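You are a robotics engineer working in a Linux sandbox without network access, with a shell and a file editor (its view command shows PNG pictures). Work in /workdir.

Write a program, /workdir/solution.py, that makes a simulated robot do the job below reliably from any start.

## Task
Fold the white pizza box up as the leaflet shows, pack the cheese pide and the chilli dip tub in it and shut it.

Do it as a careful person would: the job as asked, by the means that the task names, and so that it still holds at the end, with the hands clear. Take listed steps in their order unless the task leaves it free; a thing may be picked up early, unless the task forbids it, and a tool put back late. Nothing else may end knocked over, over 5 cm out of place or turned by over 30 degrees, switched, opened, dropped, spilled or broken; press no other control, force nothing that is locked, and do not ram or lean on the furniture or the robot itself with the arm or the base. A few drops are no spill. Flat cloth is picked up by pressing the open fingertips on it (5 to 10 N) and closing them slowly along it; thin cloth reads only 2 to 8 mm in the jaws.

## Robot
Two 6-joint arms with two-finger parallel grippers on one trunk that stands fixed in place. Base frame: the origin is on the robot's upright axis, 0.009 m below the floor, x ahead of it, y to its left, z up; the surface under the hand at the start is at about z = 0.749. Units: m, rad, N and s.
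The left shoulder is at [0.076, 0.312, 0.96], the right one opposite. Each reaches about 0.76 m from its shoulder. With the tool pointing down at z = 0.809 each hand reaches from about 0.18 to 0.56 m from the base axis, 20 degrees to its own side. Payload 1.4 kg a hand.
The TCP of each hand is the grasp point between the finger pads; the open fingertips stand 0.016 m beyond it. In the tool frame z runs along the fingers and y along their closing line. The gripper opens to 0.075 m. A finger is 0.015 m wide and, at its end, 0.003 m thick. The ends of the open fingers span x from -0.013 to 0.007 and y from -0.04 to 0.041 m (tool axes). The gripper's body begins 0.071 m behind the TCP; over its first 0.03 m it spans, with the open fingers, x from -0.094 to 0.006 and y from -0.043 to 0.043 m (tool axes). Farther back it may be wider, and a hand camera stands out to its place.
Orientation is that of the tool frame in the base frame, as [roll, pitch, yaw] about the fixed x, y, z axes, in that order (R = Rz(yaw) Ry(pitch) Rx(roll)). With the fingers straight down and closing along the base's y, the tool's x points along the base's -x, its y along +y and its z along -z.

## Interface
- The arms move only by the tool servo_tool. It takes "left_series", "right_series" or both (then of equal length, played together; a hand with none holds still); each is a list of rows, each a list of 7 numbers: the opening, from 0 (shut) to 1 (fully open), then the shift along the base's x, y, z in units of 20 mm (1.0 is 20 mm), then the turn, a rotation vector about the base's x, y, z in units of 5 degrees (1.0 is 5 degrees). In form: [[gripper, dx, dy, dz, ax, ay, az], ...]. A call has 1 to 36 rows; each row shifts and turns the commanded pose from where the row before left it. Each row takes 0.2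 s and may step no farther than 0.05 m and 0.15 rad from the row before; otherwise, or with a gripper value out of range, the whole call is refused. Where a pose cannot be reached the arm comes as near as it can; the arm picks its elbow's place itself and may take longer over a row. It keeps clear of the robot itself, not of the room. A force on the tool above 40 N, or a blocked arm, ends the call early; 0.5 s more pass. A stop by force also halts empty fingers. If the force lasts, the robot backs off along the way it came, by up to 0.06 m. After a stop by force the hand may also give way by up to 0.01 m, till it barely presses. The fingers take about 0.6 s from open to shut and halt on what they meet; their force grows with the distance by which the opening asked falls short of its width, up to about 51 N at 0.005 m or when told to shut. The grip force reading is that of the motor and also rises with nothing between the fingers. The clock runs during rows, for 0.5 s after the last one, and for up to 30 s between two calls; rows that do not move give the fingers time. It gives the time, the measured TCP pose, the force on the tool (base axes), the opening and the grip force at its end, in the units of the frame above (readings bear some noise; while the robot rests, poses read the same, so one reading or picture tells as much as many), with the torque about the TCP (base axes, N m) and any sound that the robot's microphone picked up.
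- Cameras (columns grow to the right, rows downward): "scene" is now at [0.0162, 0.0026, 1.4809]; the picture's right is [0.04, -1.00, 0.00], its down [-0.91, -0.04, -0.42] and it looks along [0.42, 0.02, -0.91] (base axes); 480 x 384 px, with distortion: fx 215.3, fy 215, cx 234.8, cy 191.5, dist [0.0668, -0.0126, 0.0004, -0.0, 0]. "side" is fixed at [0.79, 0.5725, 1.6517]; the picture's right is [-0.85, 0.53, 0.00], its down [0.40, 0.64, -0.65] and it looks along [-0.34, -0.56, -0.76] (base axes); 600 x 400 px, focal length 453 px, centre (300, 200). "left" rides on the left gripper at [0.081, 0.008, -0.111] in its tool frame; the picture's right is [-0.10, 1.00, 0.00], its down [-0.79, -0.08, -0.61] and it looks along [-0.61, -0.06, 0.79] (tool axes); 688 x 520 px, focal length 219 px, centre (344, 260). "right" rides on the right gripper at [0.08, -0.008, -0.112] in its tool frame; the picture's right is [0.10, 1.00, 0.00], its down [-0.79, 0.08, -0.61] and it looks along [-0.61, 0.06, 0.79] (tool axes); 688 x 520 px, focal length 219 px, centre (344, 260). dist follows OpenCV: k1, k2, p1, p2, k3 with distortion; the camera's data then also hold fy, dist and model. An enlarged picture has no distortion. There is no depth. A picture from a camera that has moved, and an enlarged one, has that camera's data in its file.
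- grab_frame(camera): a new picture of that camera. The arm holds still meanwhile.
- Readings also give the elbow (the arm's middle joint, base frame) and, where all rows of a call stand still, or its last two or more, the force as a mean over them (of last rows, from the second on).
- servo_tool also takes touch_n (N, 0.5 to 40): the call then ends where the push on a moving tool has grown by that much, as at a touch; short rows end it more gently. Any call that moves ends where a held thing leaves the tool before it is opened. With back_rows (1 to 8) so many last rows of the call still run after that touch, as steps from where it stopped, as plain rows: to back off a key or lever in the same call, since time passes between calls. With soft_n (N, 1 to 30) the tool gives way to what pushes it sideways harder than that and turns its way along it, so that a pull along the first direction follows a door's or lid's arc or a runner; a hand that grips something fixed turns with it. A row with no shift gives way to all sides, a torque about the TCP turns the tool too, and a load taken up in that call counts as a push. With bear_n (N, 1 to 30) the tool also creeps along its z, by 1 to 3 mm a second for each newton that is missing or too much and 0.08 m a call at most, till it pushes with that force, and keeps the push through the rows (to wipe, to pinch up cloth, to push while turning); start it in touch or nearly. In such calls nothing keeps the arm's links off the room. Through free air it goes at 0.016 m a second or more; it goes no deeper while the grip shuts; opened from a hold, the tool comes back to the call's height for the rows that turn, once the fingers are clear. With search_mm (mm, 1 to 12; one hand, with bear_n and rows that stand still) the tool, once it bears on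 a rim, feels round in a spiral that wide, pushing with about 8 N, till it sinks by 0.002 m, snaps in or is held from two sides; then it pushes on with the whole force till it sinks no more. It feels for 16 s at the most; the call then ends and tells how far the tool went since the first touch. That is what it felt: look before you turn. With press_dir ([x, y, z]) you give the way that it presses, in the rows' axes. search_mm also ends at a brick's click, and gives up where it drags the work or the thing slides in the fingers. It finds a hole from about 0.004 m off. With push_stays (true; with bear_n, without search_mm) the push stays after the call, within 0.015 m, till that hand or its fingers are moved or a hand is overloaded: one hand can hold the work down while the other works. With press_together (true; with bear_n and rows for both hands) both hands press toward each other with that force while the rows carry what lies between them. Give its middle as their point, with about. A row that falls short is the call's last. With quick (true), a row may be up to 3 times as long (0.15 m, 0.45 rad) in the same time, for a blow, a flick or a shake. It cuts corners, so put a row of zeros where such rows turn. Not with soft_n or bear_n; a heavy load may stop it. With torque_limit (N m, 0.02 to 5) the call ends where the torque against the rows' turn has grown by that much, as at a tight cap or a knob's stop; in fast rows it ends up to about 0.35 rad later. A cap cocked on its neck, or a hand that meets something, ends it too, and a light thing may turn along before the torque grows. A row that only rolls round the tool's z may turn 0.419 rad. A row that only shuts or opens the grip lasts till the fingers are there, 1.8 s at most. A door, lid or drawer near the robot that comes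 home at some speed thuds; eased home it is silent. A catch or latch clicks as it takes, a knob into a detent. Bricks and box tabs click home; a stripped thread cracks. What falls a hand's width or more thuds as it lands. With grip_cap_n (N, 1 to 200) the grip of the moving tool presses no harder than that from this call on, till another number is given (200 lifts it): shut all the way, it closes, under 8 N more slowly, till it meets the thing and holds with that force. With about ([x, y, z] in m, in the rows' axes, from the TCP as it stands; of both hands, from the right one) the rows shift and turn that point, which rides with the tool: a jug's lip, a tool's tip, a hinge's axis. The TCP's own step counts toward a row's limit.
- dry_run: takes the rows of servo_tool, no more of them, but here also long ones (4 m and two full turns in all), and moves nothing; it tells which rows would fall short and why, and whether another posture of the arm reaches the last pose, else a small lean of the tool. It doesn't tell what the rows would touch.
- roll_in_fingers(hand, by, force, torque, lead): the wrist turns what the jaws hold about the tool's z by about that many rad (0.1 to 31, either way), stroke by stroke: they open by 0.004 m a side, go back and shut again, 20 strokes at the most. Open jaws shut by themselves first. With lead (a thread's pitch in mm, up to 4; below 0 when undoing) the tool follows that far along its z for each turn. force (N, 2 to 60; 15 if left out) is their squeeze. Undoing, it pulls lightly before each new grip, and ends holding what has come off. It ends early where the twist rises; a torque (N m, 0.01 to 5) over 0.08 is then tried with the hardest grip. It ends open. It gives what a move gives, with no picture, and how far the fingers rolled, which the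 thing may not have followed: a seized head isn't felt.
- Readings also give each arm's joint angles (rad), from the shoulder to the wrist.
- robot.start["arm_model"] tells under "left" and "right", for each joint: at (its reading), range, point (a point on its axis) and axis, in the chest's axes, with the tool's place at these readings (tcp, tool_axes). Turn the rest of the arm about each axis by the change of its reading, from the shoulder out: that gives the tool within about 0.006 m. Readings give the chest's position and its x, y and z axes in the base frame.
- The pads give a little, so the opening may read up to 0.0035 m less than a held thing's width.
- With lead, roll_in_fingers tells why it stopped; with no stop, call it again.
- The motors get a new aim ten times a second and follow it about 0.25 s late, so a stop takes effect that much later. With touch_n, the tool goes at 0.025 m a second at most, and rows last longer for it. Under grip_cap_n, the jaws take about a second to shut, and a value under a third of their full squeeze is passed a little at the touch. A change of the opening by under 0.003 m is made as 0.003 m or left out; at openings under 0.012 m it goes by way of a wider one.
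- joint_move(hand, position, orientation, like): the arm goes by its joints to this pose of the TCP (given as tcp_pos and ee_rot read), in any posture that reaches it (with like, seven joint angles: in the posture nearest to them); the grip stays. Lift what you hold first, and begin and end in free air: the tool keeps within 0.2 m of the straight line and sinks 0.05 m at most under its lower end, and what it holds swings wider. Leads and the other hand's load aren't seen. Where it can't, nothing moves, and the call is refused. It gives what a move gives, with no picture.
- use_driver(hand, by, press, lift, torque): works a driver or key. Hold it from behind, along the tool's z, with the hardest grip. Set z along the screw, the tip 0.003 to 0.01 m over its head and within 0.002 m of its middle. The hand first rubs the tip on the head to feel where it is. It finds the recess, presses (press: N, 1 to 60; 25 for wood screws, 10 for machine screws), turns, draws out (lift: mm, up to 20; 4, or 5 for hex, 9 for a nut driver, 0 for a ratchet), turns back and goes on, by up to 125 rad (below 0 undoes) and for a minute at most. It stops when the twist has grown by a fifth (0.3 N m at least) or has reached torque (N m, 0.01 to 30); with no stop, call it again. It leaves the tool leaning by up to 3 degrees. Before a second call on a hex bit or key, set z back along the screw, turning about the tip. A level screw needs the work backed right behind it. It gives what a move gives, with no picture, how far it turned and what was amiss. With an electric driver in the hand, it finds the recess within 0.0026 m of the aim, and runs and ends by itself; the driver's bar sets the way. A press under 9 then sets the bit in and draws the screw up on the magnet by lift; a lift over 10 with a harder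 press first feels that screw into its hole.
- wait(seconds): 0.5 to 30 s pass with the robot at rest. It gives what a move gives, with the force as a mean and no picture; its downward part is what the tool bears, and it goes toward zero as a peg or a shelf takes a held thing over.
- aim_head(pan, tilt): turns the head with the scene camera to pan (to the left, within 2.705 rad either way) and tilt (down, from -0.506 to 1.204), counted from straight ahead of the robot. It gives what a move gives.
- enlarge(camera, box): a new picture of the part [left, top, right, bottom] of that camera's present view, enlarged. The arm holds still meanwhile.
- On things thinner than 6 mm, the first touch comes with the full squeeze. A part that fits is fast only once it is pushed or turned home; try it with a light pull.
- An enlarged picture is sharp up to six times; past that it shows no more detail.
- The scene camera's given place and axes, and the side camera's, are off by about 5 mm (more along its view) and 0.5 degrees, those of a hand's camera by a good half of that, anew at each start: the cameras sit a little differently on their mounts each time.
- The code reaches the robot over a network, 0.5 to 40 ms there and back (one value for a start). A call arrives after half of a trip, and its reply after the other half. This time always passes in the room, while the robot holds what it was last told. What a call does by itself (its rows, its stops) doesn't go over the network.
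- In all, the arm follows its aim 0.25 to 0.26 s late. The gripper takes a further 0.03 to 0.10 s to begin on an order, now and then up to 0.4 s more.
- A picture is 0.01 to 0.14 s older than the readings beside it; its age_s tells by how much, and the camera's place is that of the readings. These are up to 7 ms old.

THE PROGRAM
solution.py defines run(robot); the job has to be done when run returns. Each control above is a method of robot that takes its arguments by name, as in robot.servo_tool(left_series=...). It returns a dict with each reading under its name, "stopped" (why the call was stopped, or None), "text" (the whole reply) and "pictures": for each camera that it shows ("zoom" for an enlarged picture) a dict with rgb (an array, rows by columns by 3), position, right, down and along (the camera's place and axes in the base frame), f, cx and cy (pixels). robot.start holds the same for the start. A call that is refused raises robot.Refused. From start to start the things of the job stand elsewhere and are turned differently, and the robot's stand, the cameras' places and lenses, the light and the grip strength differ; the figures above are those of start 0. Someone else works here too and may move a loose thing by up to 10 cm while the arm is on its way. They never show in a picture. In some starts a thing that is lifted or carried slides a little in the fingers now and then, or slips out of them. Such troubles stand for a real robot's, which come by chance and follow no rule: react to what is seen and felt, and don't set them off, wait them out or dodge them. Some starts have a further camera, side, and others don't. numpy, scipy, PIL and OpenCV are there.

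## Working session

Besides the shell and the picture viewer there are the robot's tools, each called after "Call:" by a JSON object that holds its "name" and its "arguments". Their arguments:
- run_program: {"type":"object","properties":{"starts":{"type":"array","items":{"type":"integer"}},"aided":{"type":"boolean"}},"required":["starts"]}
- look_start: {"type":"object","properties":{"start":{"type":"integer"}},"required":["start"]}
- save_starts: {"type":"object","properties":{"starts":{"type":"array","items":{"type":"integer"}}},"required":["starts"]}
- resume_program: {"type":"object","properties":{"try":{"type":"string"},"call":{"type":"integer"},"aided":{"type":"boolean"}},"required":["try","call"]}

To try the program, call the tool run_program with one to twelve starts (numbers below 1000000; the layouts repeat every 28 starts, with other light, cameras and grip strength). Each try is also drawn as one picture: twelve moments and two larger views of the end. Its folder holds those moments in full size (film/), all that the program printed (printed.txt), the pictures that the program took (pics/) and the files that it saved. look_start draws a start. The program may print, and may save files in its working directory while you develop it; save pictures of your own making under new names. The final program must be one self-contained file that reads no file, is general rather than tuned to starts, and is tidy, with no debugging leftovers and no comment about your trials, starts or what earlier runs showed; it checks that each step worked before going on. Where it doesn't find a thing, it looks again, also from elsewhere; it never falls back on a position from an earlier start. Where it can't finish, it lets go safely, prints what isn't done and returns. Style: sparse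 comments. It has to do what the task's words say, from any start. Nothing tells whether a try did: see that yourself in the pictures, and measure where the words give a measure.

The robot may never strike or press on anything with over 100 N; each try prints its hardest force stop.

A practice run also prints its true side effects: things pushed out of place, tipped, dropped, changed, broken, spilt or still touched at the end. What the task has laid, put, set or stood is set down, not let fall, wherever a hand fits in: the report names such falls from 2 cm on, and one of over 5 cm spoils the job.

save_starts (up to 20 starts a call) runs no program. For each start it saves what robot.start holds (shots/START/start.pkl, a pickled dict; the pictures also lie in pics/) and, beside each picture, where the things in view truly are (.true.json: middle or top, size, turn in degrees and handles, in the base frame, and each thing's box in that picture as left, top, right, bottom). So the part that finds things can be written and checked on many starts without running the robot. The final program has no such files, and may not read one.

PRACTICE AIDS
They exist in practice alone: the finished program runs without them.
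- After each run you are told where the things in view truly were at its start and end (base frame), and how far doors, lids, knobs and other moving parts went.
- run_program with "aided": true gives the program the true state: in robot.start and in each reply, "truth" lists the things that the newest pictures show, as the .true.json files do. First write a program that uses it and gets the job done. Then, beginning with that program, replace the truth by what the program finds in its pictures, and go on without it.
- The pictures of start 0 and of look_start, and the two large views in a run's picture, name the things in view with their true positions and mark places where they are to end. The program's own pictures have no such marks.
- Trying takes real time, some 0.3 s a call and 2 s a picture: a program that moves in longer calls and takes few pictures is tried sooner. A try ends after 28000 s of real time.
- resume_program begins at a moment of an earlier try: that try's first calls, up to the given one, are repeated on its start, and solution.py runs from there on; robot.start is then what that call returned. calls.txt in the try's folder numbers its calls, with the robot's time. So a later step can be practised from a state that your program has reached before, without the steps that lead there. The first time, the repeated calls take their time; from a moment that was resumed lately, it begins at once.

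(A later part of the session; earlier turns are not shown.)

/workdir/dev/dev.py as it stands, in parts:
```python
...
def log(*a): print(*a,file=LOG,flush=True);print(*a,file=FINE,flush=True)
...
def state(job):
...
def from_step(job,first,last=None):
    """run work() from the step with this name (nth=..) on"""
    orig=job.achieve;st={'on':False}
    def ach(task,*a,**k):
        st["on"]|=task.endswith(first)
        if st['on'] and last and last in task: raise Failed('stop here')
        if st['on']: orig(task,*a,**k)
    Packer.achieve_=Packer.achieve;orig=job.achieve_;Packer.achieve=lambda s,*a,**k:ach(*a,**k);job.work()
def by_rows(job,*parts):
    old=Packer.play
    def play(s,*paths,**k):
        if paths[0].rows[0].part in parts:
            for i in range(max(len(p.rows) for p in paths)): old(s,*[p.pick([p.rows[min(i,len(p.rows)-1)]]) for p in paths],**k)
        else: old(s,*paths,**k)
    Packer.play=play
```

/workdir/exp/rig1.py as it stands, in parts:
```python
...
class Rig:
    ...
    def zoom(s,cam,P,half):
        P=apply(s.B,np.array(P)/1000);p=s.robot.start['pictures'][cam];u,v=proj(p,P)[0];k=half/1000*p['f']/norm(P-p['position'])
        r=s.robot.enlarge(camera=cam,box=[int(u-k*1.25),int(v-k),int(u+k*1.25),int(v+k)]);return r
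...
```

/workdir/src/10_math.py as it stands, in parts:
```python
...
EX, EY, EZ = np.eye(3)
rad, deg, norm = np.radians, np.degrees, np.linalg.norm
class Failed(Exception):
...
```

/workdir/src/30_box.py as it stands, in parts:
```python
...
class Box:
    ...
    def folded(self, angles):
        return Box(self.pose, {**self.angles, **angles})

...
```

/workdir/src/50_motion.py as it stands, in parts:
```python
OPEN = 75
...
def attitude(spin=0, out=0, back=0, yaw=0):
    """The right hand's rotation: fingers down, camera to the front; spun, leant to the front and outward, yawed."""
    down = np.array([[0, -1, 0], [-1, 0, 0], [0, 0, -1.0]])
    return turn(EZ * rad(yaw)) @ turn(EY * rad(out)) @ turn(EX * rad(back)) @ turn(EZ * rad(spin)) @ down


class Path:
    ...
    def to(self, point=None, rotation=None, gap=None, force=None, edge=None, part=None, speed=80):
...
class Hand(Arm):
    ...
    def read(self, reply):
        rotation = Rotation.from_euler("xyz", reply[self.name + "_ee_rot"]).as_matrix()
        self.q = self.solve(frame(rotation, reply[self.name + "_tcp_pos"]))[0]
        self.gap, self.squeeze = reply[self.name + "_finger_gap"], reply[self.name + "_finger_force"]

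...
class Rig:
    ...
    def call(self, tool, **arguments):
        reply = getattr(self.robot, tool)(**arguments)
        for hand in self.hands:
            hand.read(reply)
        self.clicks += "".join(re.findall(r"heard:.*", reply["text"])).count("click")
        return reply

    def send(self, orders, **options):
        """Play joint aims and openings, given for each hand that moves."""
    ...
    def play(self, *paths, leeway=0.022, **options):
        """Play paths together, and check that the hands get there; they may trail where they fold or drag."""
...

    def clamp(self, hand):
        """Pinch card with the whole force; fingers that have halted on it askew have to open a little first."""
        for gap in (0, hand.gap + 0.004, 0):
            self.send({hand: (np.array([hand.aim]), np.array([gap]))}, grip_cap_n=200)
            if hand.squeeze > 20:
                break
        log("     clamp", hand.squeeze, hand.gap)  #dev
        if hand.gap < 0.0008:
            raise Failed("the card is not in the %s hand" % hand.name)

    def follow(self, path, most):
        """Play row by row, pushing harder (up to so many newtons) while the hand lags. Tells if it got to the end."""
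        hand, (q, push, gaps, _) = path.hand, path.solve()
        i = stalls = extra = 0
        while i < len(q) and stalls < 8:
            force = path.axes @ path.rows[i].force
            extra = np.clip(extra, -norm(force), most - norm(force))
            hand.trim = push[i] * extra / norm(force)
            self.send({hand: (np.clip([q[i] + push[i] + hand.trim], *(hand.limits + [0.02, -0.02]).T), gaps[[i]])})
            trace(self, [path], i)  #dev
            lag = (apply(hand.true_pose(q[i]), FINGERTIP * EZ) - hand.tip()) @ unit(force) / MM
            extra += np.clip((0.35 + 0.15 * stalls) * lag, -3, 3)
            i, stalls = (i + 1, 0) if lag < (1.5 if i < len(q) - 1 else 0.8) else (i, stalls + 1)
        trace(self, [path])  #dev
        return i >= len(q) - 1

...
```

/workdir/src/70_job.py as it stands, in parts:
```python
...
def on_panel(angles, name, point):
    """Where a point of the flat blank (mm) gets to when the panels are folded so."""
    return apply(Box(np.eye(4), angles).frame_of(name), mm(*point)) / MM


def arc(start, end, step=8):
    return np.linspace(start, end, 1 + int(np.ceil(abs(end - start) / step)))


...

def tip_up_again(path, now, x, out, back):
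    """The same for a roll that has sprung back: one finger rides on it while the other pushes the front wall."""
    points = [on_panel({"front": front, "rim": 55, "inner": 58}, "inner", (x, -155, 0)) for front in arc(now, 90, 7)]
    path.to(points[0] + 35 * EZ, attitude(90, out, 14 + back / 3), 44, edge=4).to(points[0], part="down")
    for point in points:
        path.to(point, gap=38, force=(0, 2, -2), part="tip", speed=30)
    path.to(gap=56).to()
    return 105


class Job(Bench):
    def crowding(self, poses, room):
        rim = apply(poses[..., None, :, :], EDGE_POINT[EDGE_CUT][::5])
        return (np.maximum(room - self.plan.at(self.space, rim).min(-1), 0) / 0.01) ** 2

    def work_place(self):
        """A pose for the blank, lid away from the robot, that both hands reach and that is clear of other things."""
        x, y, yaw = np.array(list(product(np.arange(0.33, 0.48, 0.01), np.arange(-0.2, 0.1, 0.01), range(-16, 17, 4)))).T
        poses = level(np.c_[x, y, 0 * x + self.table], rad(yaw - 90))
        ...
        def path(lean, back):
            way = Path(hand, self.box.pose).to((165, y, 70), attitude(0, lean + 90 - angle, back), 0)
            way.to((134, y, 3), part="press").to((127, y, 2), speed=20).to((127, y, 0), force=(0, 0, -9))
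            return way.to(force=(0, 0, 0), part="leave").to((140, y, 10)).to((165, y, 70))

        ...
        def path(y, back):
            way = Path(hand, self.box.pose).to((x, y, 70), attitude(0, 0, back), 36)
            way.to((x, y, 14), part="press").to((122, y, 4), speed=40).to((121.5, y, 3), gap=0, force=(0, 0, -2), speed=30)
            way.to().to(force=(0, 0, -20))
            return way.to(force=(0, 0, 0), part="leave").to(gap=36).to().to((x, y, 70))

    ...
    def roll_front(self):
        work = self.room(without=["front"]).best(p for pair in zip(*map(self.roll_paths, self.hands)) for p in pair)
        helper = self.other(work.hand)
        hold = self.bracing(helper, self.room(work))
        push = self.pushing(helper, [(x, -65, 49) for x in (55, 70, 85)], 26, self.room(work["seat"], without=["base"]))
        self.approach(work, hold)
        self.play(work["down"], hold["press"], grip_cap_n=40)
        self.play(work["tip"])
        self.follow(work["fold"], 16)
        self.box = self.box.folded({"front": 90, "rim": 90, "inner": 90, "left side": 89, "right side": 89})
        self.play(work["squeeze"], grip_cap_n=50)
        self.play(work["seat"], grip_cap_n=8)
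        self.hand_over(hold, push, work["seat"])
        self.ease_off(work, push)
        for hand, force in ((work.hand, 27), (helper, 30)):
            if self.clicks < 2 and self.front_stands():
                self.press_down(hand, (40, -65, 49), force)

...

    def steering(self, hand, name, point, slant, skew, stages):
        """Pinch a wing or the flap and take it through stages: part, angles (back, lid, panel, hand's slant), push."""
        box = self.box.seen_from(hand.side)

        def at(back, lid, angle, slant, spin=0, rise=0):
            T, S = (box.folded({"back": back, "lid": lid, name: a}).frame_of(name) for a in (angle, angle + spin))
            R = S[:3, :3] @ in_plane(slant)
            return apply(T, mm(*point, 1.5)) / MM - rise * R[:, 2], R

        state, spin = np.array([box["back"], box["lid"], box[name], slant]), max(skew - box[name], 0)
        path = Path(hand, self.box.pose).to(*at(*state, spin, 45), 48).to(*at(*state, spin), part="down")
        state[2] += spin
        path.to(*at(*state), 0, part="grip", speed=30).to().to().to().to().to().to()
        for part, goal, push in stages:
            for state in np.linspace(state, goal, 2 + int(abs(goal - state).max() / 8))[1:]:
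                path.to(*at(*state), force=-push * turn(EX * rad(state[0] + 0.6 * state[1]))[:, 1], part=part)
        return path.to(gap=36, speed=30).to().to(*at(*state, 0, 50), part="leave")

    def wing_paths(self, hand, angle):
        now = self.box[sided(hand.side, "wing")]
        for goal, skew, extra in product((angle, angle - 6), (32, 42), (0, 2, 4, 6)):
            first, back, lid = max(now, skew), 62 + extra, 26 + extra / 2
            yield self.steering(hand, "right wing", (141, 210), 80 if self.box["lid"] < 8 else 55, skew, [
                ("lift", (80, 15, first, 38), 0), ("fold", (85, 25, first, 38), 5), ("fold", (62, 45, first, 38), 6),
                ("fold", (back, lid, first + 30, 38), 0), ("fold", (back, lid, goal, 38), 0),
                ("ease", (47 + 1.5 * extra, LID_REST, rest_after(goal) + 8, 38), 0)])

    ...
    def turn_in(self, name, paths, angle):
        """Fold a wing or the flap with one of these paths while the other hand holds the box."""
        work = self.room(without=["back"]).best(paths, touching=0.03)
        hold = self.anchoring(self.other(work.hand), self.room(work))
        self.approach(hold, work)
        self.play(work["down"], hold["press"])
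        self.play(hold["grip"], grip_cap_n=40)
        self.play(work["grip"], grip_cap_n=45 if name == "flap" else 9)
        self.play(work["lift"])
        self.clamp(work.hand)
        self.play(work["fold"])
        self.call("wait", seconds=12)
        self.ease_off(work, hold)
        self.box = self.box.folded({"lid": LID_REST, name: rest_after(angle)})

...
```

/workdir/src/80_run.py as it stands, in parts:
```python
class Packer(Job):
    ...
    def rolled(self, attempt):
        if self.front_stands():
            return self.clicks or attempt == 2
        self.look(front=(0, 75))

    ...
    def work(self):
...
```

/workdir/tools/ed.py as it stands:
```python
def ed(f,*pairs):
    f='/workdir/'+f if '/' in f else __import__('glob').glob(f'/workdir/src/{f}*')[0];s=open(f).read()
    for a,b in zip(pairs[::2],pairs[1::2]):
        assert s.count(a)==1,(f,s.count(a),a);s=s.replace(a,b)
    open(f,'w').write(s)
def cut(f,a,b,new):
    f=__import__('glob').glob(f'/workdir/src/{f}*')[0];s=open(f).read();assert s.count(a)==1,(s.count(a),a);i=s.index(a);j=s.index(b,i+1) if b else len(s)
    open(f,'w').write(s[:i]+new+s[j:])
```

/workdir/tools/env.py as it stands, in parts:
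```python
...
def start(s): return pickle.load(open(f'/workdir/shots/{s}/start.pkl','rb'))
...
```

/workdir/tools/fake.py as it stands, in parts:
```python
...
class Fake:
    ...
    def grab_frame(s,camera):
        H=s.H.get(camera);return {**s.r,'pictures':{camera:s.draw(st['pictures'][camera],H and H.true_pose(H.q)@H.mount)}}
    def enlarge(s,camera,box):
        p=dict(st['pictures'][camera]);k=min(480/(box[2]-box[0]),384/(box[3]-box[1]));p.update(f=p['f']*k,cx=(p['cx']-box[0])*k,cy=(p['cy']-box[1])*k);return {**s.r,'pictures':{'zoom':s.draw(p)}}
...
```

```bash
cd /workdir && for d in runs/071_* runs/078_*; do echo -n "$(basename $d | sed 's/_start/_/') "; awk '/CP.*fold the front t/{n++} n>=1' $d/log.txt | awk '/CP.*roll|AGAIN/{exit} 1' | grep -E "\.(fold|squeeze|seat) |click" | sed 's/(\([-0-9 ]*\)) e/e/; s/box+.*//; s/ [LR][SFB]=[0-9]*//g; s/!!.*heard.*/CLICK/; s/rim=/r/; s/inner=/i/;s/front=/f/; s/[lr]\.squeeze/sq/; s/[lr]\.seat/seat/; s/.fold//' | tr -s ' ' | tr '\n' '|'; echo; done
```

```text
071_10  l e(-4 -7 0) F(1 -6 -5) r92 i62| sq e(5 2 -6) F(2 -1 3) g8 r71 i109| seat e(3 3 -2) F(0 0 -7) g9 r74 i107| CLICK|
071_11  l e(-1 -10 -3) F(1 -4 -4) r97 i61 | sq e(5 1 -7) F(1 -1 3) g8 f90 r71 i110| seat e(3 2 -2) F(0 0 -7) g9 r73 i107| CLICK|
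071_12 
071_15  l e(-2 -3 3) F(0 -2 -4) r95 i47| sq e(2 1 -3) F(1 0 0) g9 r71 i110| seat e(1 2 3) F(-1 0 -9) g9 | CLICK|
071_17  l e(-1 -6 1) F(0 -5 -6) r97 i52| sq e(2 1 -2) F(0 0 0) g8 r70 i111| seat e(1 2 3) F(-1 0 -10) g9 r79 i101| CLICK|
071_18  l e(-3 -8 -1) F(1 -5 -4) r97 i60| sq e(4 2 -6) F(1 -1 3) g8 f90 r71 i109| seat e(3 3 -1) F(0 0 -7) g9 r77 i104| CLICK|
071_23  l e(-3 -11 -2) F(1 -4 -4) r95 i63 | sq e(6 0 -8) F(1 -1 3) g8 r70 i110| seat e(5 1 -3) F(0 0 -7) g9 | CLICK|
071_24  l e(-5 -6 1) F(0 -6 -6) r98 i59 | sq e(2 3 -9) F(1 -1 5) g8 r71 i109| seat e(1 4 -4) F(0 -1 -5) g9 r76 i105| CLICK|
071_5  l e(-3 -11 -3) F(2 -6 -4) r96 i62| sq e(4 0 -6) F(1 -1 3) g8 r71 i109| seat e(3 1 -3) F(0 0 -7) g9 r74 i106| CLICK|
071_6  r e(-2 -11 -4) F(1 -4 -3) r97 i60 | sq e(3 -1 -4) F(0 0 2) g9 r71 i109 | seat e(3 1 0) F(-1 0 -9) g10 r76 i104 | CLICK|
071_7  l e(-1 -12 -2) F(1 -4 -6) r96 i62| sq e(8 0 -7) F(1 -1 3) g8 r71 i110| seat e(6 1 -3) F(0 -1 -7) g9 | CLICK|
071_8  l e(-3 -10 -1) F(0 -4 -4) r97 i58 | sq e(2 -1 -5) F(1 0 2) g8 r71 i109| seat e(1 0 -1) F(0 0 -7) g9 r77 i104| CLICK|
078_11  l e(-5 -1 2) F(0 -4 -4) r96 i48| sq e(-2 8 1) F(0 -1 0) g14 f90 r74 i96| seat e(-3 9 7) F(-1 0 -10) g15 |
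078_12  l e(-5 -5 2) F(0 -3 -6) r98 i52| sq e(0 2 -2) F(1 -1 2) g9 f90 r70 i110 | seat e(-1 3 2) F(0 0 -9) g9 r76 i104| CLICK|
078_14  l e(-1 -6 -2) F(1 -4 -3) r97 i56| sq e(0 0 -5) F(1 0 2) g8 r70 i110| seat e(0 2 1) F(0 0 -8) g9 r78 i102| CLICK|
078_16  r e(-2 -8 0) F(0 -6 -6) r98 i60 | sq e(4 2 -6) F(1 -1 4) g8 r71 i109| seat e(2 2 -2) F(0 -1 -6) g8 | CLICK|
078_21  l e(-4 -6 2) F(-1 -5 -7) r98 i53| sq e(2 3 -5) F(1 -1 2) g8 f90 r70 i110| seat e(1 4 0) F(0 0 -8) g9 r76 i104| CLICK|
078_26  l e(-3 -10 -2) F(1 -4 -3) r91 i62 | sq e(4 -1 -7) F(1 0 3) g9 r70 i110| seat e(3 1 -2) F(0 0 -7) g9 | CLICK|
078_27  l e(-7 -9 0) F(1 -6 -6) r98 i57| sq e(3 1 -7) F(1 -1 3) g8 f90 r71 i109 | seat e(2 2 -4) F(0 0 -5) g9 r74 i107 | CLICK|
078_28  l e(-6 -3 4) F(0 -4 -6) r98 i50 | sq e(-2 4 -3) F(1 -1 2) g8 r70 i110| seat e(-3 5 2) F(0 0 -8) g9 r73 i107| CLICK|
078_29  l e(-4 -4 -1) F(1 -6 -4) r98 i55 | sq e(-1 3 -6) F(2 -1 4) g8 r70 i110| seat e(-1 5 -1) F(0 0 -7) g9 r74 i106| CLICK|
078_3  l e(-6 -7 -1) F(1 -6 -5) r98 i57 | sq e(-3 3 -3) F(1 0 2) g9 r70 i110| seat e(-4 4 2) F(0 0 -8) g9 r77 i103| CLICK|
078_30  l e(-5 -6 0) F(1 -5 -5) r98 i52| sq e(1 2 -3) F(1 0 1) g8 r70 i110| seat e(0 2 2) F(0 0 -9) g9 r80 i101| CLICK|
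078_4  l e(0 -11 -2) F(1 -4 -5) r97 i58| sq e(6 -1 -6) F(1 -1 2) g8 r71 i110| seat e(5 0 -1) F(0 0 -8) g9 r78 i103| CLICK|
```

```bash
cd /workdir && sed -n 274,286p runs/078_start11/calls.txt | cut -c1-220; awk '/CP.*fold the front t/{n++} n>=1' runs/078_start11/fine.txt | head -32 | tail -12 | cut -c1-150
```

```text
274 576.9 s servo_tool
275 577.6 s servo_tool
276 578.8 s servo_tool
277 579.6 s servo_tool
278 580.3 s servo_tool
279 581.5 s servo_tool
280 585.3 s servo_tool
281 586.2 s servo_tool
282 589.5 s servo_tool
283 592.0 s servo_tool
284 594.9 s servo_tool
285 596.6 s servo_tool
286 598.0 s servo_tool
        9 l.fold (13 -22 57) e(-7 6 5) F(1 -1 -6)  front=91 rim=70 inner=13 RF=100 LS=86 LF=100 box+[ 3 -1  0 -1  0]
        9 l.fold (14 -22 52) e(-6 6 0) F(2 -2 -6)  front=91 rim=77 inner=13 LS=87 LF=99 box+[ 3 -1  0 -1  0]
        10 l.fold (14 -26 44) e(-6 2 -1) F(2 -2 -6)  rim=91 inner=12 LS=90 LF=94 box+[ 3 -1  0 -1  0]
        11 l.fold (14 -28 43) e(-6 1 4) F(0 -2 -8)  front=85 rim=94 inner=14 RF=91 LS=90 box+[ 3 -1  0 -1  0]
        11 l.fold (14 -28 41) e(-6 0 2) F(0 -3 -9)  front=85 rim=93 inner=17 RF=90 LS=90 box+[ 3 -1  0 -1  0]
        11 l.fold (14 -28 39) e(-6 0 1) F(1 -4 -9)  front=85 rim=93 inner=21 RF=89 LS=90 box+[ 3 -1  0 -1  0]
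        12 l.fold (15 -35 28) e(-5 -4 -6) F(2 -6 -6)  rim=89 inner=46 RF=89 LS=90 box+[ 2 -1  0  0  0]
        13 l.fold (16 -39 25) e(-4 -3 -5) F(2 -5 -4)  rim=90 inner=49 RF=89 LS=90
        14 l.fold (16 -40 24) e(-4 -2 -2) F(1 -5 -4)  rim=94 inner=48 RF=90 LS=90
        15 l.fold (15 -42 22) e(-5 -1 2) F(0 -4 -4)  rim=96 inner=48 RF=90 LS=90
     l.fold (15 -42 22) e(-5 -1 2) F(0 -4 -4)  rim=96 inner=48 RF=90 LS=90
     l.squeeze (18 -56 16) e(-2 8 1) F(0 -1 0) g14  front=90 rim=74 inner=96
```

```bash
cd /workdir && python3 - <<'E'
exec(open('tools/ed.py').read())
ed('70','''        for goal, skew, extra in product((angle, angle - 6), (32, 42), (0, 2, 4, 6)):''','''        slants = (80, 68) if self.box["lid"] < 8 else (55, 68, 80)
        for goal, slant, skew, extra in product((angle, angle - 6), slants, (32, 42), (0, 2, 4, 6)):''','''80 if self.box["lid"] < 8 else 55, skew''','slant, skew')
E
tools/build <<'E'
FROM='078_start11/cp251'
def script(job,resumed):
    self=job
    def z(t): log('grip',t,self.robot.r['left_finger_force'],self.robot.r['left_finger_gap'],self.robot.r['left_tcp_pos'],state(self))
    def g(h,v,n=5,d=(0,0,0),**k): self.call('servo_tool',**{h+'_series':[[v/75,*(np.array(d)/20/n),0,0,0] for i in range(n)]},**k);z((h,v,n,d,k))
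    z('start')
    self.robot.enlarge(camera='left',box=[200,100,500,330]);self.robot.grab_frame(camera='right');self.robot.enlarge(camera='scene',box=[190,140,310,236])
    g('left',0);g('left',0,1,grip_cap_n=200);g('left',18,1);g('left',0,1);g('left',0,5,(0,0,6));g('left',0,5,(0,0,-6))
E
```

```text
(no output)
```

Call:
{"name": "resume_program", "arguments": {"try": "078_start11", "call": 280, "aided": true}}

```text
start 11: the program ran to its end; ended at 594 s after 9 calls; force stops 0; side effects: st box is still touched; st box front is still touched; st box inner is still touched; st box right side is still touched; picture: runs/079_start11/film.png
truly, at the start (base frame, m): white pizza box middle [0.381, -0.014, 0.748], turned -75.0 degrees; cheese pide middle [0.431, 0.243, 0.764], turned 15.0 degrees; white pizza box inside top [0.382, -0.013, 0.75], turned -75.0 degrees; chilli dip tub middle [0.248, -0.238, 0.763], turned -171.0 degrees; white pizza box right front ear middle [0.323, -0.178, 0.748], turned to -0.0 degrees (shut 90.0, open 0.0); white pizza box front wall middle [0.289, -0.037, 0.748], turned to -0.0 degrees (shut 90.0, open 0.0); white pizza box wall top middle [0.264, -0.044, 0.748], turned to -0.0 degrees (shut 90.0, open 0.0); white pizza box right side middle [0.417, -0.153, 0.748], turned to 0.0 degrees (shut 90.0, open 0.0); white pizza box inner wall middle [0.24, -0.05, 0.748], turned to -0.0 degrees (shut 90.0, open 0.0); white pizza box right back ear middle [0.507, -0.13, 0.748], turned to 0.0 degrees (shut 90.0, open 0.0); white pizza box back wall middle [0.472, 0.01, 0.748], turned to -0.0 degrees (shut 90.0, open 0.0); white pizza box left front ear middle [0.251, 0.101, 0.748], turned to -0.0 degrees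 (shut 90.0, open 0.0); white pizza box left side middle [0.344, 0.126, 0.748], turned to 0.0 degrees (shut 90.0, open 0.0); white pizza box right lid wing middle [0.594, -0.097, 0.748], turned to 0.0 degrees (shut 90.0, open 0.0); pide board middle [0.431, 0.243, 0.75], turned -73.0 degrees; white pizza box lid middle [0.558, 0.032, 0.748], turned to -0.0 degrees (shut 90.0, open 0.0)
truly, at the end (base frame, m): white pizza box middle [0.395, -0.071, 0.748], turned -85.0 degrees; cheese pide middle [0.431, 0.243, 0.764], turned 15.0 degrees; white pizza box inside top [0.397, -0.071, 0.75], turned -85.0 degrees; chilli dip tub middle [0.277, -0.365, 0.763], turned 99.0 degrees; white pizza box right side middle [0.406, -0.192, 0.771], turned to 90.0 degrees (shut 90.0, open 0.0); white pizza box inner wall middle [0.33, -0.077, 0.774], turned to 110.7 degrees (shut 90.0, open 0.0); white pizza box front wall middle [0.324, -0.077, 0.771], turned to 90.0 degrees (shut 90.0, open 0.0); white pizza box wall top middle [0.327, -0.077, 0.795], turned to 69.4 degrees (shut 90.0, open 0.0); white pizza box right back ear middle [0.473, -0.161, 0.771], turned to 86.5 degrees (shut 90.0, open 0.0); white pizza box left front ear middle [0.319, 0.016, 0.772], turned to 89.6 degrees (shut 90.0, open 0.0); white pizza box right front ear middle [0.335, -0.17, 0.771], turned to 89.6 degrees (shut 90.0, open 0.0); white pizza box left side middle [0.384, 0.051, 0.771], turned to 88.3 degrees (shut 90.0, open 0.0); white pizza box back wall middle [0.489, -0.063, 0.748], turned to 0.0 degrees (shut 90.0, open 0.0); white pizza box left back ear middle [0.456, 0.032, 0.772], turned to 86.0 degrees (shut 90.0, open 0.0); white pizza box right lid wing middle [0.592, -0.188, 0.748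], turned to 0.9 degrees (shut 90.0, open 0.0); white pizza box lid middle [0.578, -0.055, 0.748], turned to -0.0 degrees (shut 90.0, open 0.0)
truly, parts that move: white pizza box right front ear turns from 90 (shut) to 0 (open) degrees: -0 at the start, -27.9 to 158.3 on the way, 89.6 at the end; white pizza box front wall turns from 90 (shut) to 0 (open) degrees: -0 at the start, -0 to 91.5 on the way, 90 at the end; white pizza box wall top turns from 90 (shut) to 0 (open) degrees: -0 at the start, -0 to 96.4 on the way, 69.4 at the end; white pizza box right side turns from 90 (shut) to 0 (open) degrees: 0 at the start, 0 to 146.6 on the way, 90 at the end; white pizza box inner wall turns from 90 (shut) to 0 (open) degrees: -0 at the start, -0 to 111 on the way, 110.7 at the end; white pizza box right back ear turns from 90 (shut) to 0 (open) degrees: 0 at the start, -27.9 to 149.8 on the way, 86.5 at the end; white pizza box back wall turns from 90 (shut) to 0 (open) degrees: -0 at the start, -0.9 to 1.1 on the way, 0 at the end; white pizza box left front ear turns from 90 (shut) to 0 (open) degrees: -0 at the start, -18.4 to 153.3 on the way, 89.6 at the end
```

```bash
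cd /workdir && cat runs/079_start11/log.txt | cut -c1-200; ls runs/079_start11/pics | tail
```

```text
resume /workdir/runs/078_start11/cp251_547.pkl
grip start 37.0 0.0144 [0.3285, -0.0522, 0.7777]  front=90 rim=74 inner=96 RS=90 RF=90 LS=88
grip ('left', 0, 5, (0, 0, 0), {}) 32.5 0.0137 [0.3282, -0.0522, 0.7776]  inner=99
grip ('left', 0, 1, (0, 0, 0), {'grip_cap_n': 200}) 53.7 0.0085 [0.3263, -0.0522, 0.7778]  rim=69 inner=111
grip ('left', 18, 1, (0, 0, 0), {}) 2.3 0.0184 [0.33, -0.0524, 0.7788]  rim=71 inner=94
grip ('left', 0, 1, (0, 0, 0), {}) 53.9 0.0084 [0.327, -0.0522, 0.779]  inner=111
grip ('left', 0, 5, (0, 0, 6), {}) 53.6 0.0084 [0.3271, -0.0521, 0.7793] 
grip ('left', 0, 5, (0, 0, -6), {}) 53.7 0.0084 [0.327, -0.0521, 0.7791] 
327_zoom.json
327_zoom.png
328_right.json
328_right.png
329_zoom.json
329_zoom.png
```

```bash
cd /workdir && python3 - <<'E'
exec(open('tools/ed.py').read())
cut('50','    def clamp(self','    def follow(','''    def clamp(self, hand, thickness):
        """Pinch card with the whole force; fingers that halt short of its thickness open a little and shut again."""
        for attempt in range(4):
            for gap in [hand.gap + 0.004, 0] if attempt else [0]:
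                self.send({hand: (np.array([hand.aim]), np.array([gap]))}, grip_cap_n=200)
            log("     clamp", hand.squeeze, hand.gap, state(self))  #dev
            if hand.squeeze > 20 and hand.gap < thickness:
                break
        if hand.gap < 0.0008:
            raise Failed("the card is not in the %s hand" % hand.name)

''')
ed('70','self.clamp(work.hand)','self.clamp(work.hand, 0.004)','''        self.play(work["squeeze"], grip_cap_n=50)
''','''        self.play(work["squeeze"], grip_cap_n=50)
        self.clamp(work.hand, 0.0105)
''')
cut('70','def tip_up_again','class Job','''def tip_up_again(path, now, x, out, back):
    """The same for a roll that has sprung back: the open fingers straddle it, and the outer one pushes."""
    R = attitude(90, out, 16 + back / 3)
    span = R[:, 1] * np.sign(R[1, 1])
    points = [np.array([x, -73 - 36 / np.tan(rad(front)), 26]) for front in arc(min(now, 60) - 10, 90, 7)]
    path.to(points[0] + OPEN * span + 45 * EZ, R, OPEN, edge=4).to(points[0] + OPEN * span, part="down")
    for point in points:
        path.to(point + OPEN * span, force=(0, 2, 0), part="tip", speed=40)
    path.to(point + 60 * span + 9 * EZ, gap=60, speed=20).to(point + 40 * span + 9 * EZ, gap=40, speed=20).to()
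    return 120


''')
E
tools/build <<'E'
FROM='078_start11/cp251'
def script(job,resumed):
    job.left.opening=job.robot.start['left_finger_gap'];job.right.opening=0
    job.rolled(0);by_rows(job,'tip');from_step(job,'over the ears','back')
E
```

```text
(no output)
```

Call:
{"name": "resume_program", "arguments": {"try": "078_start11", "call": 292, "aided": true}}

```text
start 11: the program ran to its end; ended at 678 s after 51 calls; force stops 0; side effects: none; picture: runs/080_start11/film.png
truly, at the start (base frame, m): white pizza box middle [0.381, -0.014, 0.748], turned -75.0 degrees; cheese pide middle [0.431, 0.243, 0.764], turned 15.0 degrees; white pizza box inside top [0.382, -0.013, 0.75], turned -75.0 degrees; chilli dip tub middle [0.248, -0.238, 0.763], turned -171.0 degrees; white pizza box right front ear middle [0.323, -0.178, 0.748], turned to -0.0 degrees (shut 90.0, open 0.0); white pizza box front wall middle [0.289, -0.037, 0.748], turned to -0.0 degrees (shut 90.0, open 0.0); white pizza box wall top middle [0.264, -0.044, 0.748], turned to -0.0 degrees (shut 90.0, open 0.0); white pizza box right side middle [0.417, -0.153, 0.748], turned to 0.0 degrees (shut 90.0, open 0.0); white pizza box inner wall middle [0.24, -0.05, 0.748], turned to -0.0 degrees (shut 90.0, open 0.0); white pizza box right back ear middle [0.507, -0.13, 0.748], turned to 0.0 degrees (shut 90.0, open 0.0); white pizza box back wall middle [0.472, 0.01, 0.748], turned to -0.0 degrees (shut 90.0, open 0.0); white pizza box left front ear middle [0.251, 0.101, 0.748], turned to -0.0 degrees (shut 90.0, open 0.0); white pizza box left side middle [0.344, 0.126, 0.748], turned to 0.0 degrees (shut 90.0, open 0.0); white pizza box right lid wing middle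 [0.594, -0.097, 0.748], turned to 0.0 degrees (shut 90.0, open 0.0); pide board middle [0.431, 0.243, 0.75], turned -73.0 degrees; white pizza box lid middle [0.558, 0.032, 0.748], turned to -0.0 degrees (shut 90.0, open 0.0)
truly, at the end (base frame, m): white pizza box middle [0.395, -0.067, 0.748], turned -85.0 degrees; cheese pide middle [0.431, 0.243, 0.764], turned 15.0 degrees; white pizza box inside top [0.397, -0.067, 0.75], turned -85.0 degrees; chilli dip tub middle [0.277, -0.365, 0.763], turned 99.0 degrees; white pizza box right front ear middle [0.338, -0.167, 0.772], turned to 93.3 degrees (shut 90.0, open 0.0); pide board middle [0.431, 0.243, 0.75], turned -73.0 degrees; white pizza box right side middle [0.407, -0.189, 0.771], turned to 86.7 degrees (shut 90.0, open 0.0)
truly, parts that move: white pizza box right front ear turns from 90 (shut) to 0 (open) degrees: -0 at the start, -0 to 97.6 on the way, 93.3 at the end; white pizza box front wall turns from 90 (shut) to 0 (open) degrees: -0 at the start, -0 to 89.9 on the way, 23 at the end; white pizza box wall top turns from 90 (shut) to 0 (open) degrees: -0 at the start, -0 to 87.7 on the way, 55 at the end; white pizza box right side turns from 90 (shut) to 0 (open) degrees: 0 at the start, 0 to 90.1 on the way, 86.7 at the end; white pizza box inner wall turns from 90 (shut) to 0 (open) degrees: -0 at the start, -0 to 95.9 on the way, 54.7 at the end; white pizza box right back ear turns from 90 (shut) to 0 (open) degrees: 0 at the start, 0 to 86.5 on the way, 86.5 at the end; white pizza box back wall turns from 90 (shut) to 0 (open) degrees: -0 at the start, -0 to -0 on the way, -0 at the end; white pizza box left front ear turns from 90 (shut) to 0 (open) degrees: -0 at the start, -0 to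 95.6 on the way, 90.3 at the end
Trouble (roll the front wall over the ears): the card is not in the left hand
Trouble (roll the front wall over the ears): no way for the hand within reach
Trouble (roll the front wall over the ears): no way for the hand within reach
```

```bash
cd /workdir && cat runs/080_start11/fine.txt | cut -c1-150 | sed 's/ RS=.*LB=[0-9/?]*//' | head -70
```

```text
resume /workdir/runs/078_start11/cp251_547.pkl
   look 252 293/461 [386. -73.] -84 [-8. -2.] front=61
   look 253 300/461 [386. -73.] -84 [-8. -2.] front=61
    plan left 24 #0
    plan right 5 #0
    plan right 9 #22
    sight left 98 131 15.1
    sight right 159 163 3.5
     l.down (20 -131 71) e(0 2 3) F(-1 0 -2) r.press (123 11 4) e(1 3 1) F(0 0 -21) g2  front=52 rim=55 inner=55 RS=90 RF=90 LS=85 box+[ 0 -2  0  0  0
     l.tip (16 -113 78) e(-4 12 6) F(0 0 -1) 
     l.tip (16 -102 84) e(-4 15 8) F(0 0 -1) 
     l.tip (16 -90 88) e(-4 16 9) F(-1 0 -2) 
     l.tip (18 -79 90) e(-2 16 7) F(-1 0 -1) 
     l.tip (18 -67 91) e(-2 16 7) F(0 0 -1) 
     l.tip (19 -56 89) e(-1 16 5) F(0 0 -1) 
        0 l.fold (19 -38 89) e(-1 29 7) F(-1 1 -1) 
        1 l.fold (21 -35 87) e(1 26 5) F(0 0 -1) 
        2 l.fold (21 -47 83) e(1 10 3) F(-1 0 -2) 
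        3 l.fold (19 -48 81) e(-1 4 4) F(-1 0 -1) 
        4 l.fold (21 -44 78) e(1 4 4) F(-1 0 -2) 
        5 l.fold (21 -41 74) e(1 3 4) F(-1 0 -2) 
        6 l.fold (21 -36 71) e(1 3 4) F(-1 0 -2) 
        6 l.fold (22 -36 68) e(2 3 1) F(-1 0 -2) 
        7 l.fold (23 -33 63) e(3 3 0) F(-1 1 -2) 
        8 l.fold (23 -31 56) e(3 0 -2) F(-1 0 -1) 
        9 l.fold (21 -29 54) e(1 0 2) F(-1 1 -2)  front=50 rim=58
        9 l.fold (21 -29 54) e(1 0 2) F(-1 1 -2)  front=49 rim=58
        9 l.fold (21 -29 54) e(1 -1 2) F(-1 1 -4)  front=48 rim=58
        9 l.fold (23 -30 51) e(3 -2 -1) F(0 1 -4)  front=44 rim=60 inner=57
        10 l.fold (21 -38 46) e(1 -10 0) F(-1 2 -6)  front=34 rim=62 inner=58 LF=81
        11 l.fold (22 -46 38) e(2 -18 -1) F(-1 2 -7)  front=22 rim=65 inner=61 LF=80
        12 l.fold (21 -53 34) e(1 -21 0) F(-2 3 -7) g47  front=20 rim=69 inner=64 LF=87
        13 l.fold (21 -56 33) e(1 -20 3) F(-2 5 -6) g41  front=24 rim=78 inner=67 RF=95 LF=95
        14 l.fold (21 -58 31) e(1 -19 5) F(-3 5 -7)  front=22 rim=81 inner=70 RF=97 LF=95
        15 l.fold (16 -52 31) e(-4 -11 10) F(-3 4 -7)  front=21 rim=84 inner=74 RF=98 LF=96
     l.fold (16 -52 31) e(-4 -11 10) F(-3 4 -7)  front=21 rim=84 inner=74 RF=98 LF=96
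     l.squeeze (16 -69 18) e(-4 -5 3) F(0 1 -3)  rim=88 inner=84 RF=95
     clamp 41.1 0.0 
ERROR Failed('the card is not in the left hand') [('roll_front', 1500), ('clamp', 825)]
   look 291 281/376 [387. -71.] -84 [-8. -4.] front=26/23? rim=90/55? inner=90/55?
   look 292 348/422 [387. -70.] -84 [-8. -3.] front=23/23? rim=58/55? inner=58/55?
AGAIN roll the front wall over the ears
  why 0 left plate -34 tip h139
  why 9 right plate -28 tip h76
  why 18 left things 3 ease h33 plate -34 tip h139
  why 27 right reach 0.08 down [-0.71 -0.25  2.98 -0.16  1.96  0.78] things 0 ease h33 plate -28 tip h76
  why 36 left things -5 ease h33 plate -34 tip h139
  why 45 right reach 0.05 down [-0.58 -0.32  3.   -0.06  2.03  0.91] things -3 squeeze h33 plate -28 tip h76
ERROR Failed('no way for the hand within reach') [('roll_front', 1490), ('best', 745)]
   look 296 334/421 [387. -70.] -84 [-8. -3.] front=23/23? rim=58/55? inner=58/55?
   look 297 336/421 [387. -70.] -84 [-8. -3.] front=23/23? rim=58/55? inner=58/55?
AGAIN roll the front wall over the ears
  why 0 left plate -34 tip h139
  why 9 right plate -28 tip h76
  why 18 left things 3 ease h33 plate -34 tip h139
  why 27 right reach 0.08 down [-0.71 -0.25  2.97 -0.16  1.97  0.78] things 0 ease h33 plate -28 tip h76
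  why 36 left things -5 ease h33 plate -34 tip h139
  why 45 right reach 0.06 down [-0.57 -0.31  3.   -0.06  2.03  0.91] things -3 squeeze h33 plate -28 tip h76
ERROR Failed('no way for the hand within reach') [('roll_front', 1490), ('best', 745)]
   look 301 353/422 [387. -70.] -84 [-8. -3.] front=23/23? rim=58/55? inner=58/55?
   look 302 334/421 [387. -70.] -84 [-8. -3.] front=23/23? rim=58/55? inner=58/55?
AGAIN roll the front wall over the ears
ERROR Failed('it did not work in 3 tries') [('from_step', 1880), ('work', 1776), ('<lambda>', 1880), ('ach', 1879), ('achieve', 1735)]
```

```bash
cd /workdir && python3 - <<'E'
exec(open('tools/ed.py').read())
cut('70','    points = [np.array([x, -73 - 36','class Job','''    points = [on_panel({"front": front}, "front", (x, -116, 0)) - 12 * EZ for front in arc(now, 90, 7)]
    start = points[0] + OPEN * span - 9 * EY
    path.to(start + 50 * EZ, R, OPEN, edge=4).to(start, part="down")
    for point in points:
        path.to(point + OPEN * span, force=(0, 2, 0), part="tip", speed=40)
    for gap in (60, 40, 40):
        path.to(point + gap * span + 3 * EZ, gap=gap, speed=20)
    return 120


''')
E
tools/build <<'E'
FROM='078_start11/cp251'
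def script(job,resumed):
    job.left.opening=job.robot.start['left_finger_gap'];job.right.opening=0
    job.box=job.box.folded({"front": 90, "rim": 90, "inner": 90, "left side": 89, "right side": 89})
    job.rolled(0);by_rows(job,'tip');from_step(job,'over the ears','back')
E
```

```text
(no output)
```

Call:
{"name": "resume_program", "arguments": {"try": "078_start11", "call": 292, "aided": true}}

```text
start 11: the program ran to its end; ended at 670 s after 45 calls; force stops 0; side effects: none; picture: runs/081_start11/film.png
truly, at the start (base frame, m): white pizza box middle [0.381, -0.014, 0.748], turned -75.0 degrees; cheese pide middle [0.431, 0.243, 0.764], turned 15.0 degrees; white pizza box inside top [0.382, -0.013, 0.75], turned -75.0 degrees; chilli dip tub middle [0.248, -0.238, 0.763], turned -171.0 degrees; white pizza box right front ear middle [0.323, -0.178, 0.748], turned to -0.0 degrees (shut 90.0, open 0.0); white pizza box front wall middle [0.289, -0.037, 0.748], turned to -0.0 degrees (shut 90.0, open 0.0); white pizza box wall top middle [0.264, -0.044, 0.748], turned to -0.0 degrees (shut 90.0, open 0.0); white pizza box right side middle [0.417, -0.153, 0.748], turned to 0.0 degrees (shut 90.0, open 0.0); white pizza box inner wall middle [0.24, -0.05, 0.748], turned to -0.0 degrees (shut 90.0, open 0.0); white pizza box right back ear middle [0.507, -0.13, 0.748], turned to 0.0 degrees (shut 90.0, open 0.0); white pizza box back wall middle [0.472, 0.01, 0.748], turned to -0.0 degrees (shut 90.0, open 0.0); white pizza box left front ear middle [0.251, 0.101, 0.748], turned to -0.0 degrees (shut 90.0, open 0.0); white pizza box left side middle [0.344, 0.126, 0.748], turned to 0.0 degrees (shut 90.0, open 0.0); white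 pizza box right lid wing middle [0.594, -0.097, 0.748], turned to 0.0 degrees (shut 90.0, open 0.0); pide board middle [0.431, 0.243, 0.75], turned -73.0 degrees; white pizza box lid middle [0.558, 0.032, 0.748], turned to -0.0 degrees (shut 90.0, open 0.0)
truly, at the end (base frame, m): white pizza box middle [0.394, -0.072, 0.748], turned -85.0 degrees; cheese pide middle [0.431, 0.243, 0.764], turned 15.0 degrees; white pizza box inside top [0.396, -0.072, 0.75], turned -85.0 degrees; chilli dip tub middle [0.277, -0.365, 0.763], turned 99.0 degrees; pide board middle [0.431, 0.243, 0.75], turned -73.0 degrees; white pizza box right side middle [0.406, -0.193, 0.771], turned to 89.9 degrees (shut 90.0, open 0.0)
truly, parts that move: white pizza box right front ear turns from 90 (shut) to 0 (open) degrees: -0 at the start, -0 to 89.6 on the way, 89.6 at the end; white pizza box front wall turns from 90 (shut) to 0 (open) degrees: -0 at the start, -0 to 90 on the way, 89.4 at the end; white pizza box wall top turns from 90 (shut) to 0 (open) degrees: -0 at the start, -0 to 93.5 on the way, 93.5 at the end; white pizza box right side turns from 90 (shut) to 0 (open) degrees: 0 at the start, 0 to 90 on the way, 89.9 at the end; white pizza box inner wall turns from 90 (shut) to 0 (open) degrees: -0 at the start, -0 to 110.2 on the way, 85.6 at the end; white pizza box right back ear turns from 90 (shut) to 0 (open) degrees: 0 at the start, 0 to 86.5 on the way, 86.5 at the end; white pizza box back wall turns from 90 (shut) to 0 (open) degrees: -0 at the start, -0 to -0 on the way, -0 at the end; white pizza box left front ear turns from 90 (shut) to 0 (open) degrees: -0 at the start, -0 to 90.3 on the way, 89.6 at the end
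```

```bash
cd /workdir && cat runs/081_start11/fine.txt | cut -c1-150 | sed 's/ RS=.*LB=[0-9/?]*//' | head -50
```

```text
resume /workdir/runs/078_start11/cp251_547.pkl
   look 252 278/372 [386. -74.] -84 [-8. -3.] front=53 rim=90 inner=90
   look 253 283/331 [386. -74.] -84 [-8. -3.] front=54 rim=58 inner=58
    plan left 24 #0
    plan right 7 #0
    plan right 9 #22
    sight left 201 201 3.5
     l.down (29 -34 47) e(-1 1 4) F(-1 1 -2) r.press (122 10 4) e(0 2 1) F(0 0 -21) g2  front=52 rim=55 inner=55 RS=90 RF=90 LS=85 box+[ 0 -2  0  0  0
     l.tip (30 -27 48) e(0 4 5) F(-1 1 -2) 
     l.tip (29 -22 50) e(-1 4 7) F(-1 2 -2)  front=58
     l.tip (29 -18 51) e(-1 5 6) F(-1 2 -2)  front=63
     l.tip (29 -15 52) e(-1 4 5) F(-1 2 -1)  front=67
     l.tip (29 -13 53) e(-1 2 4) F(-1 2 -2)  front=71
     l.tip (29 -11 53) e(-1 -1 2) F(-1 3 -1)  front=74
     l.tip (28 -9 53) e(-1 -3 1) F(-1 3 -2)  front=76
     l.tip (28 -5 53) e(-1 -4 1) F(-1 4 -2)  front=81
     l.tip (28 -7 53) e(-2 -3 1) F(-1 3 -1)  front=83
     l.tip (27 -9 52) e(-2 -1 1) F(0 3 -1) 
     l.tip (27 -12 52) e(-1 0 0) F(0 3 0)  front=87
     l.tip (27 -15 51) e(-1 0 -1) F(0 3 0) 
     l.tip (26 -18 50) e(-1 0 -1) F(0 2 0) 
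     l.tip (26 -23 49) e(-1 -1 -1) F(0 3 0) 
     l.tip (26 -24 49) e(-1 1 0) F(0 2 0) 
     l.tip (25 -28 48) e(-1 0 0) F(0 2 0) 
     l.tip (25 -31 47) e(0 1 -1) F(0 2 1) 
     l.tip (25 -34 46) e(0 1 -1) F(0 2 1) 
     l.tip (25 -34 46) e(0 1 -1) F(0 2 1) 
        0 l.fold (24 -38 42) e(1 -3 2) F(-1 0 -5)  front=82 inner=62
        0 l.fold (24 -38 39) e(1 -3 0) F(0 0 -5)  front=82 rim=59 inner=65 LS=87
        1 l.fold (23 -48 22) e(3 -13 -10) F(1 -3 -4)  rim=73 inner=81 LS=89
        2 l.fold (24 -49 20) e(4 -12 -9) F(0 -1 -2)  rim=76 inner=81 LS=89
        3 l.fold (22 -41 22) e(2 -2 -2) F(0 -1 -1) g37  rim=74 inner=70 LS=89
        4 l.fold (21 -40 23) e(1 1 3) F(-1 0 -2)  rim=72 inner=69 LS=89
        4 l.fold (21 -40 23) e(1 1 2) F(-1 0 -2)  rim=72 inner=69 LS=89
        4 l.fold (20 -39 23) e(0 2 3) F(-1 -2 -3)  rim=72 inner=69 LS=89
        4 l.fold (20 -42 22) e(0 0 1) F(0 -3 -3)  rim=71 inner=76 LS=89
     l.fold (20 -42 22) e(0 0 1) F(0 -3 -3)  rim=71 inner=76 LS=89
     l.squeeze (28 -61 6) e(8 3 -9) F(0 -1 3) g8  front=90 inner=110
     clamp 54.1 0.0084 
     l.seat (27 -60 6) e(7 4 -4) F(-1 -1 -7) g9 
     r.leave (124 6 64) e(2 -2 -6) F(0 0 3)  rim=73 inner=107
   !! 291 heard: click, click
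     r.press (70 -64 50) e(0 1 1) F(0 0 -27)  rim=83 inner=98
     l.ease (21 -62 9) e(1 2 -1) F(-1 0 0)  rim=92 inner=87
     l.leave (22 -63 66) e(2 2 -4) F(0 0 1) 
     r.leave (72 -68 85) e(2 -3 -4) F(1 0 2) 
   look 296 303/334 [387. -74.] -85 [-7. -2.] front=92/89? rim=90/94? inner=90/86?
== CP 296 roll the front wall over the ears t 670 real 102
ERROR Failed('stop here') [('from_step', 1882), ('work', 1779), ('fold', 1740), ('<lambda>', 1882), ('ach', 1880)]
```

```bash
cd /workdir && sed -n '/^def find_box/,$p' src/40_vision.py; sed -n '/def approach/,/def side_paths/p' src/70_job.py
```

```text
def find_box(view, box, ranges):
    """The box near where it was, and the angles of the panels for which ranges are given."""
    spread, fits = [0.01, 0.01, 0, 0, 0, 0.05], []
    guess = best_move(view, box, slides(box, 0.028, 15), 0.004, [name for name, (a, b) in ranges.items() if b - a > 20])
    for offset in (0, -7, 7, -14, 14):
        box = Box(guess.pose @ level(mm(0, offset, 0), 0.0), guess.angles)
        box = fit_box(view, box, spread, reaches=(5, 3, 2), skip=ranges).box
        for name, span in ranges.items():
            box = find_angle(view, box, name, *span)
        fits.append(fit_box(view, box, spread, ranges, (3, 2, 2)))
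        if fits[-1].share > 0.85:
            break
    return max(fits, key=lambda fit: fit.share)


def find_lid(view, box):
    """The box with its lid open at angles that aren't known."""
    box = best_move(view, box, slides(box, 0.04, 17), 0.004, ["back"])
    box = fit_box(view, box, [0.01, 0.01, 0, 0, 0, 0.05], skip=["back"]).box
    boxes = [box.folded({"back": back, "lid": slope - back, "flap": flap})
             for back, slope, flap in product((35, 50), range(40, 126, 4), range(10, 100, 16))]
    boxes.sort(key=lambda box: -support(view, box, "back"))
    fits = (fit_box(view, box, [0] * 6, ("back", "lid", "flap"), (6, 4, 2, 2)).box for box in boxes[:12])
    return max(fits, key=lambda box: support(view, box, "back"))


def lies_flat(view, box):
    """Tell if the box's top is evenly lit; a lid that stands ajar shows its flap as a dark band."""
    x, y = np.meshgrid(np.arange(-100, 101, 5), np.arange(-66, 60))
    light = np.median(view.at(view.rgb, apply(box.pose, MM * np.stack([x, y, 0 * x + 48], -1))).max(-1), axis=1)
    log("    dark", (light < 0.82 * np.median(light)).sum())  #dev
    return (light < 0.82 * np.median(light)).sum() < 11


    def approach(self, *paths):
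        """Bring the hands over their work, and make sure that the box is still there."""
        self.travel(self.room(), *paths)
        if not any(self.sight(path.hand) for path in paths):
            raise Failed("the box is not where it was seen")

    def hand_over(self, leaving, holding, *beside):
        self.play(leaving["leave"])
        self.travel(self.room(*beside), holding)
        self.play(holding["press"])

    def side_paths(self, hand, angle):
```

```bash
cd /workdir && grep -B1 "dark" runs/07[178]*/log.txt | sed 's/ front=.*back=/ back=/; s/ RS=.*//; s/runs.//; s/.log.txt.//' | grep -v '^--' | paste - - | tr -s ' ' | sed 's/\t[0-9a-z_]*//' ; python3 - <<'E'
import glob,cv2,numpy as np
ims=[]
for d in sorted(glob.glob('/workdir/runs/078_*'))+['/workdir/runs/077_start7','/workdir/runs/071_start7']:
    if d.endswith(('t11','t26')): continue
    f=sorted(glob.glob(d+'/pics/*zoom.png'))[-1];im=cv2.resize(cv2.imread(f),(320,280));cv2.putText(im,d[-10:],(5,20),0,.6,(0,0,255),2);ims.append(im)
cv2.imwrite('/workdir/pics/m0.png',np.vstack([np.hstack(ims[i:i+4]) for i in (0,4,8)]))
E
```

```text
071_start10 look 427 197/236 [374. -2.] -92 [-4. -3.] back=88/89? lid=92/93? flap=88/86? dark 7
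071_start15 look 435 195/233 [371. 4.] -92 [-7. 9.] back=88/88? lid=92/94? flap=88/85? dark 5
071_start17 look 407 187/234 [384. -0.] -91 [-2. -1.] back=88/88? lid=92/95? flap=88/85? dark 6
071_start18 look 426 187/235 [371. -0.] -93 [-1. -2.] back=88/89? lid=92/95? flap=88/84? dark 6
071_start23 look 421 196/234 [372. -3.] -92 [ 2. -3.] back=88/90? lid=92/93? flap=88/87? dark 7
071_start24 look 468 166/236 [378. 1.] -92 [ -2. -11.] back=88/88? lid=92/94? flap=88/85? dark 5
071_start5 look 425 167/237 [376. -6.] -93 [ 1. -8.] back=88/89? lid=92/93? flap=88/86? dark 5
071_start6 look 413 172/234 [378. -5.] -92 [1. 1.] back=88/88? lid=92/95? flap=88/85? dark 5
071_start8 look 434 201/236 [377. -4.] -93 [ 3. -1.] back=88/88? lid=92/95? flap=88/85? dark 4
077_start7 look 429 126/235 [400. -9.] -93 [12. -7.] back=88/90? lid=92/93? flap=88/87? dark 10
078_start12 look 455 175/231 [379. -0.] -92 [-16. -10.] back=88/88? lid=92/95? flap=88/85? dark 5
078_start14 look 461 136/235 [379. -3.] -93 [ 7. -3.] back=88/88? lid=92/95? flap=88/85? dark 0
078_start16 look 467 147/236 [375. -6.] -96 [ 8. -0.] back=88/88? lid=92/95? flap=88/85? dark 6
078_start21 look 431 114/235 [372. -3.] -93 [14. -8.] back=88/88? lid=92/95? flap=88/84? dark 4
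078_start27 look 439 194/235 [380. -4.] -92 [ 2. -7.] back=88/89? lid=92/94? flap=88/85? dark 5
078_start28 look 454 168/233 [373. -0.] -92 [7. 5.] back=88/89? lid=92/94? flap=88/86? dark 5
078_start29 look 453 188/233 [373. -2.] -92 [ 6. -6.] back=88/89? lid=92/93? flap=88/86? dark 7
078_start3 look 455 182/236 [377. -3.] -90 [-5. 4.] back=88/89? lid=92/94? flap=88/86? dark 6
078_start30 look 422 174/236 [377. -4.] -93 [ 6. -15.] back=88/89? lid=92/94? flap=88/86? dark 7
078_start4 look 438 148/233 [379. -4.] -94 [ 4. -4.] back=88/88? lid=92/95? flap=88/85? dark 4
```

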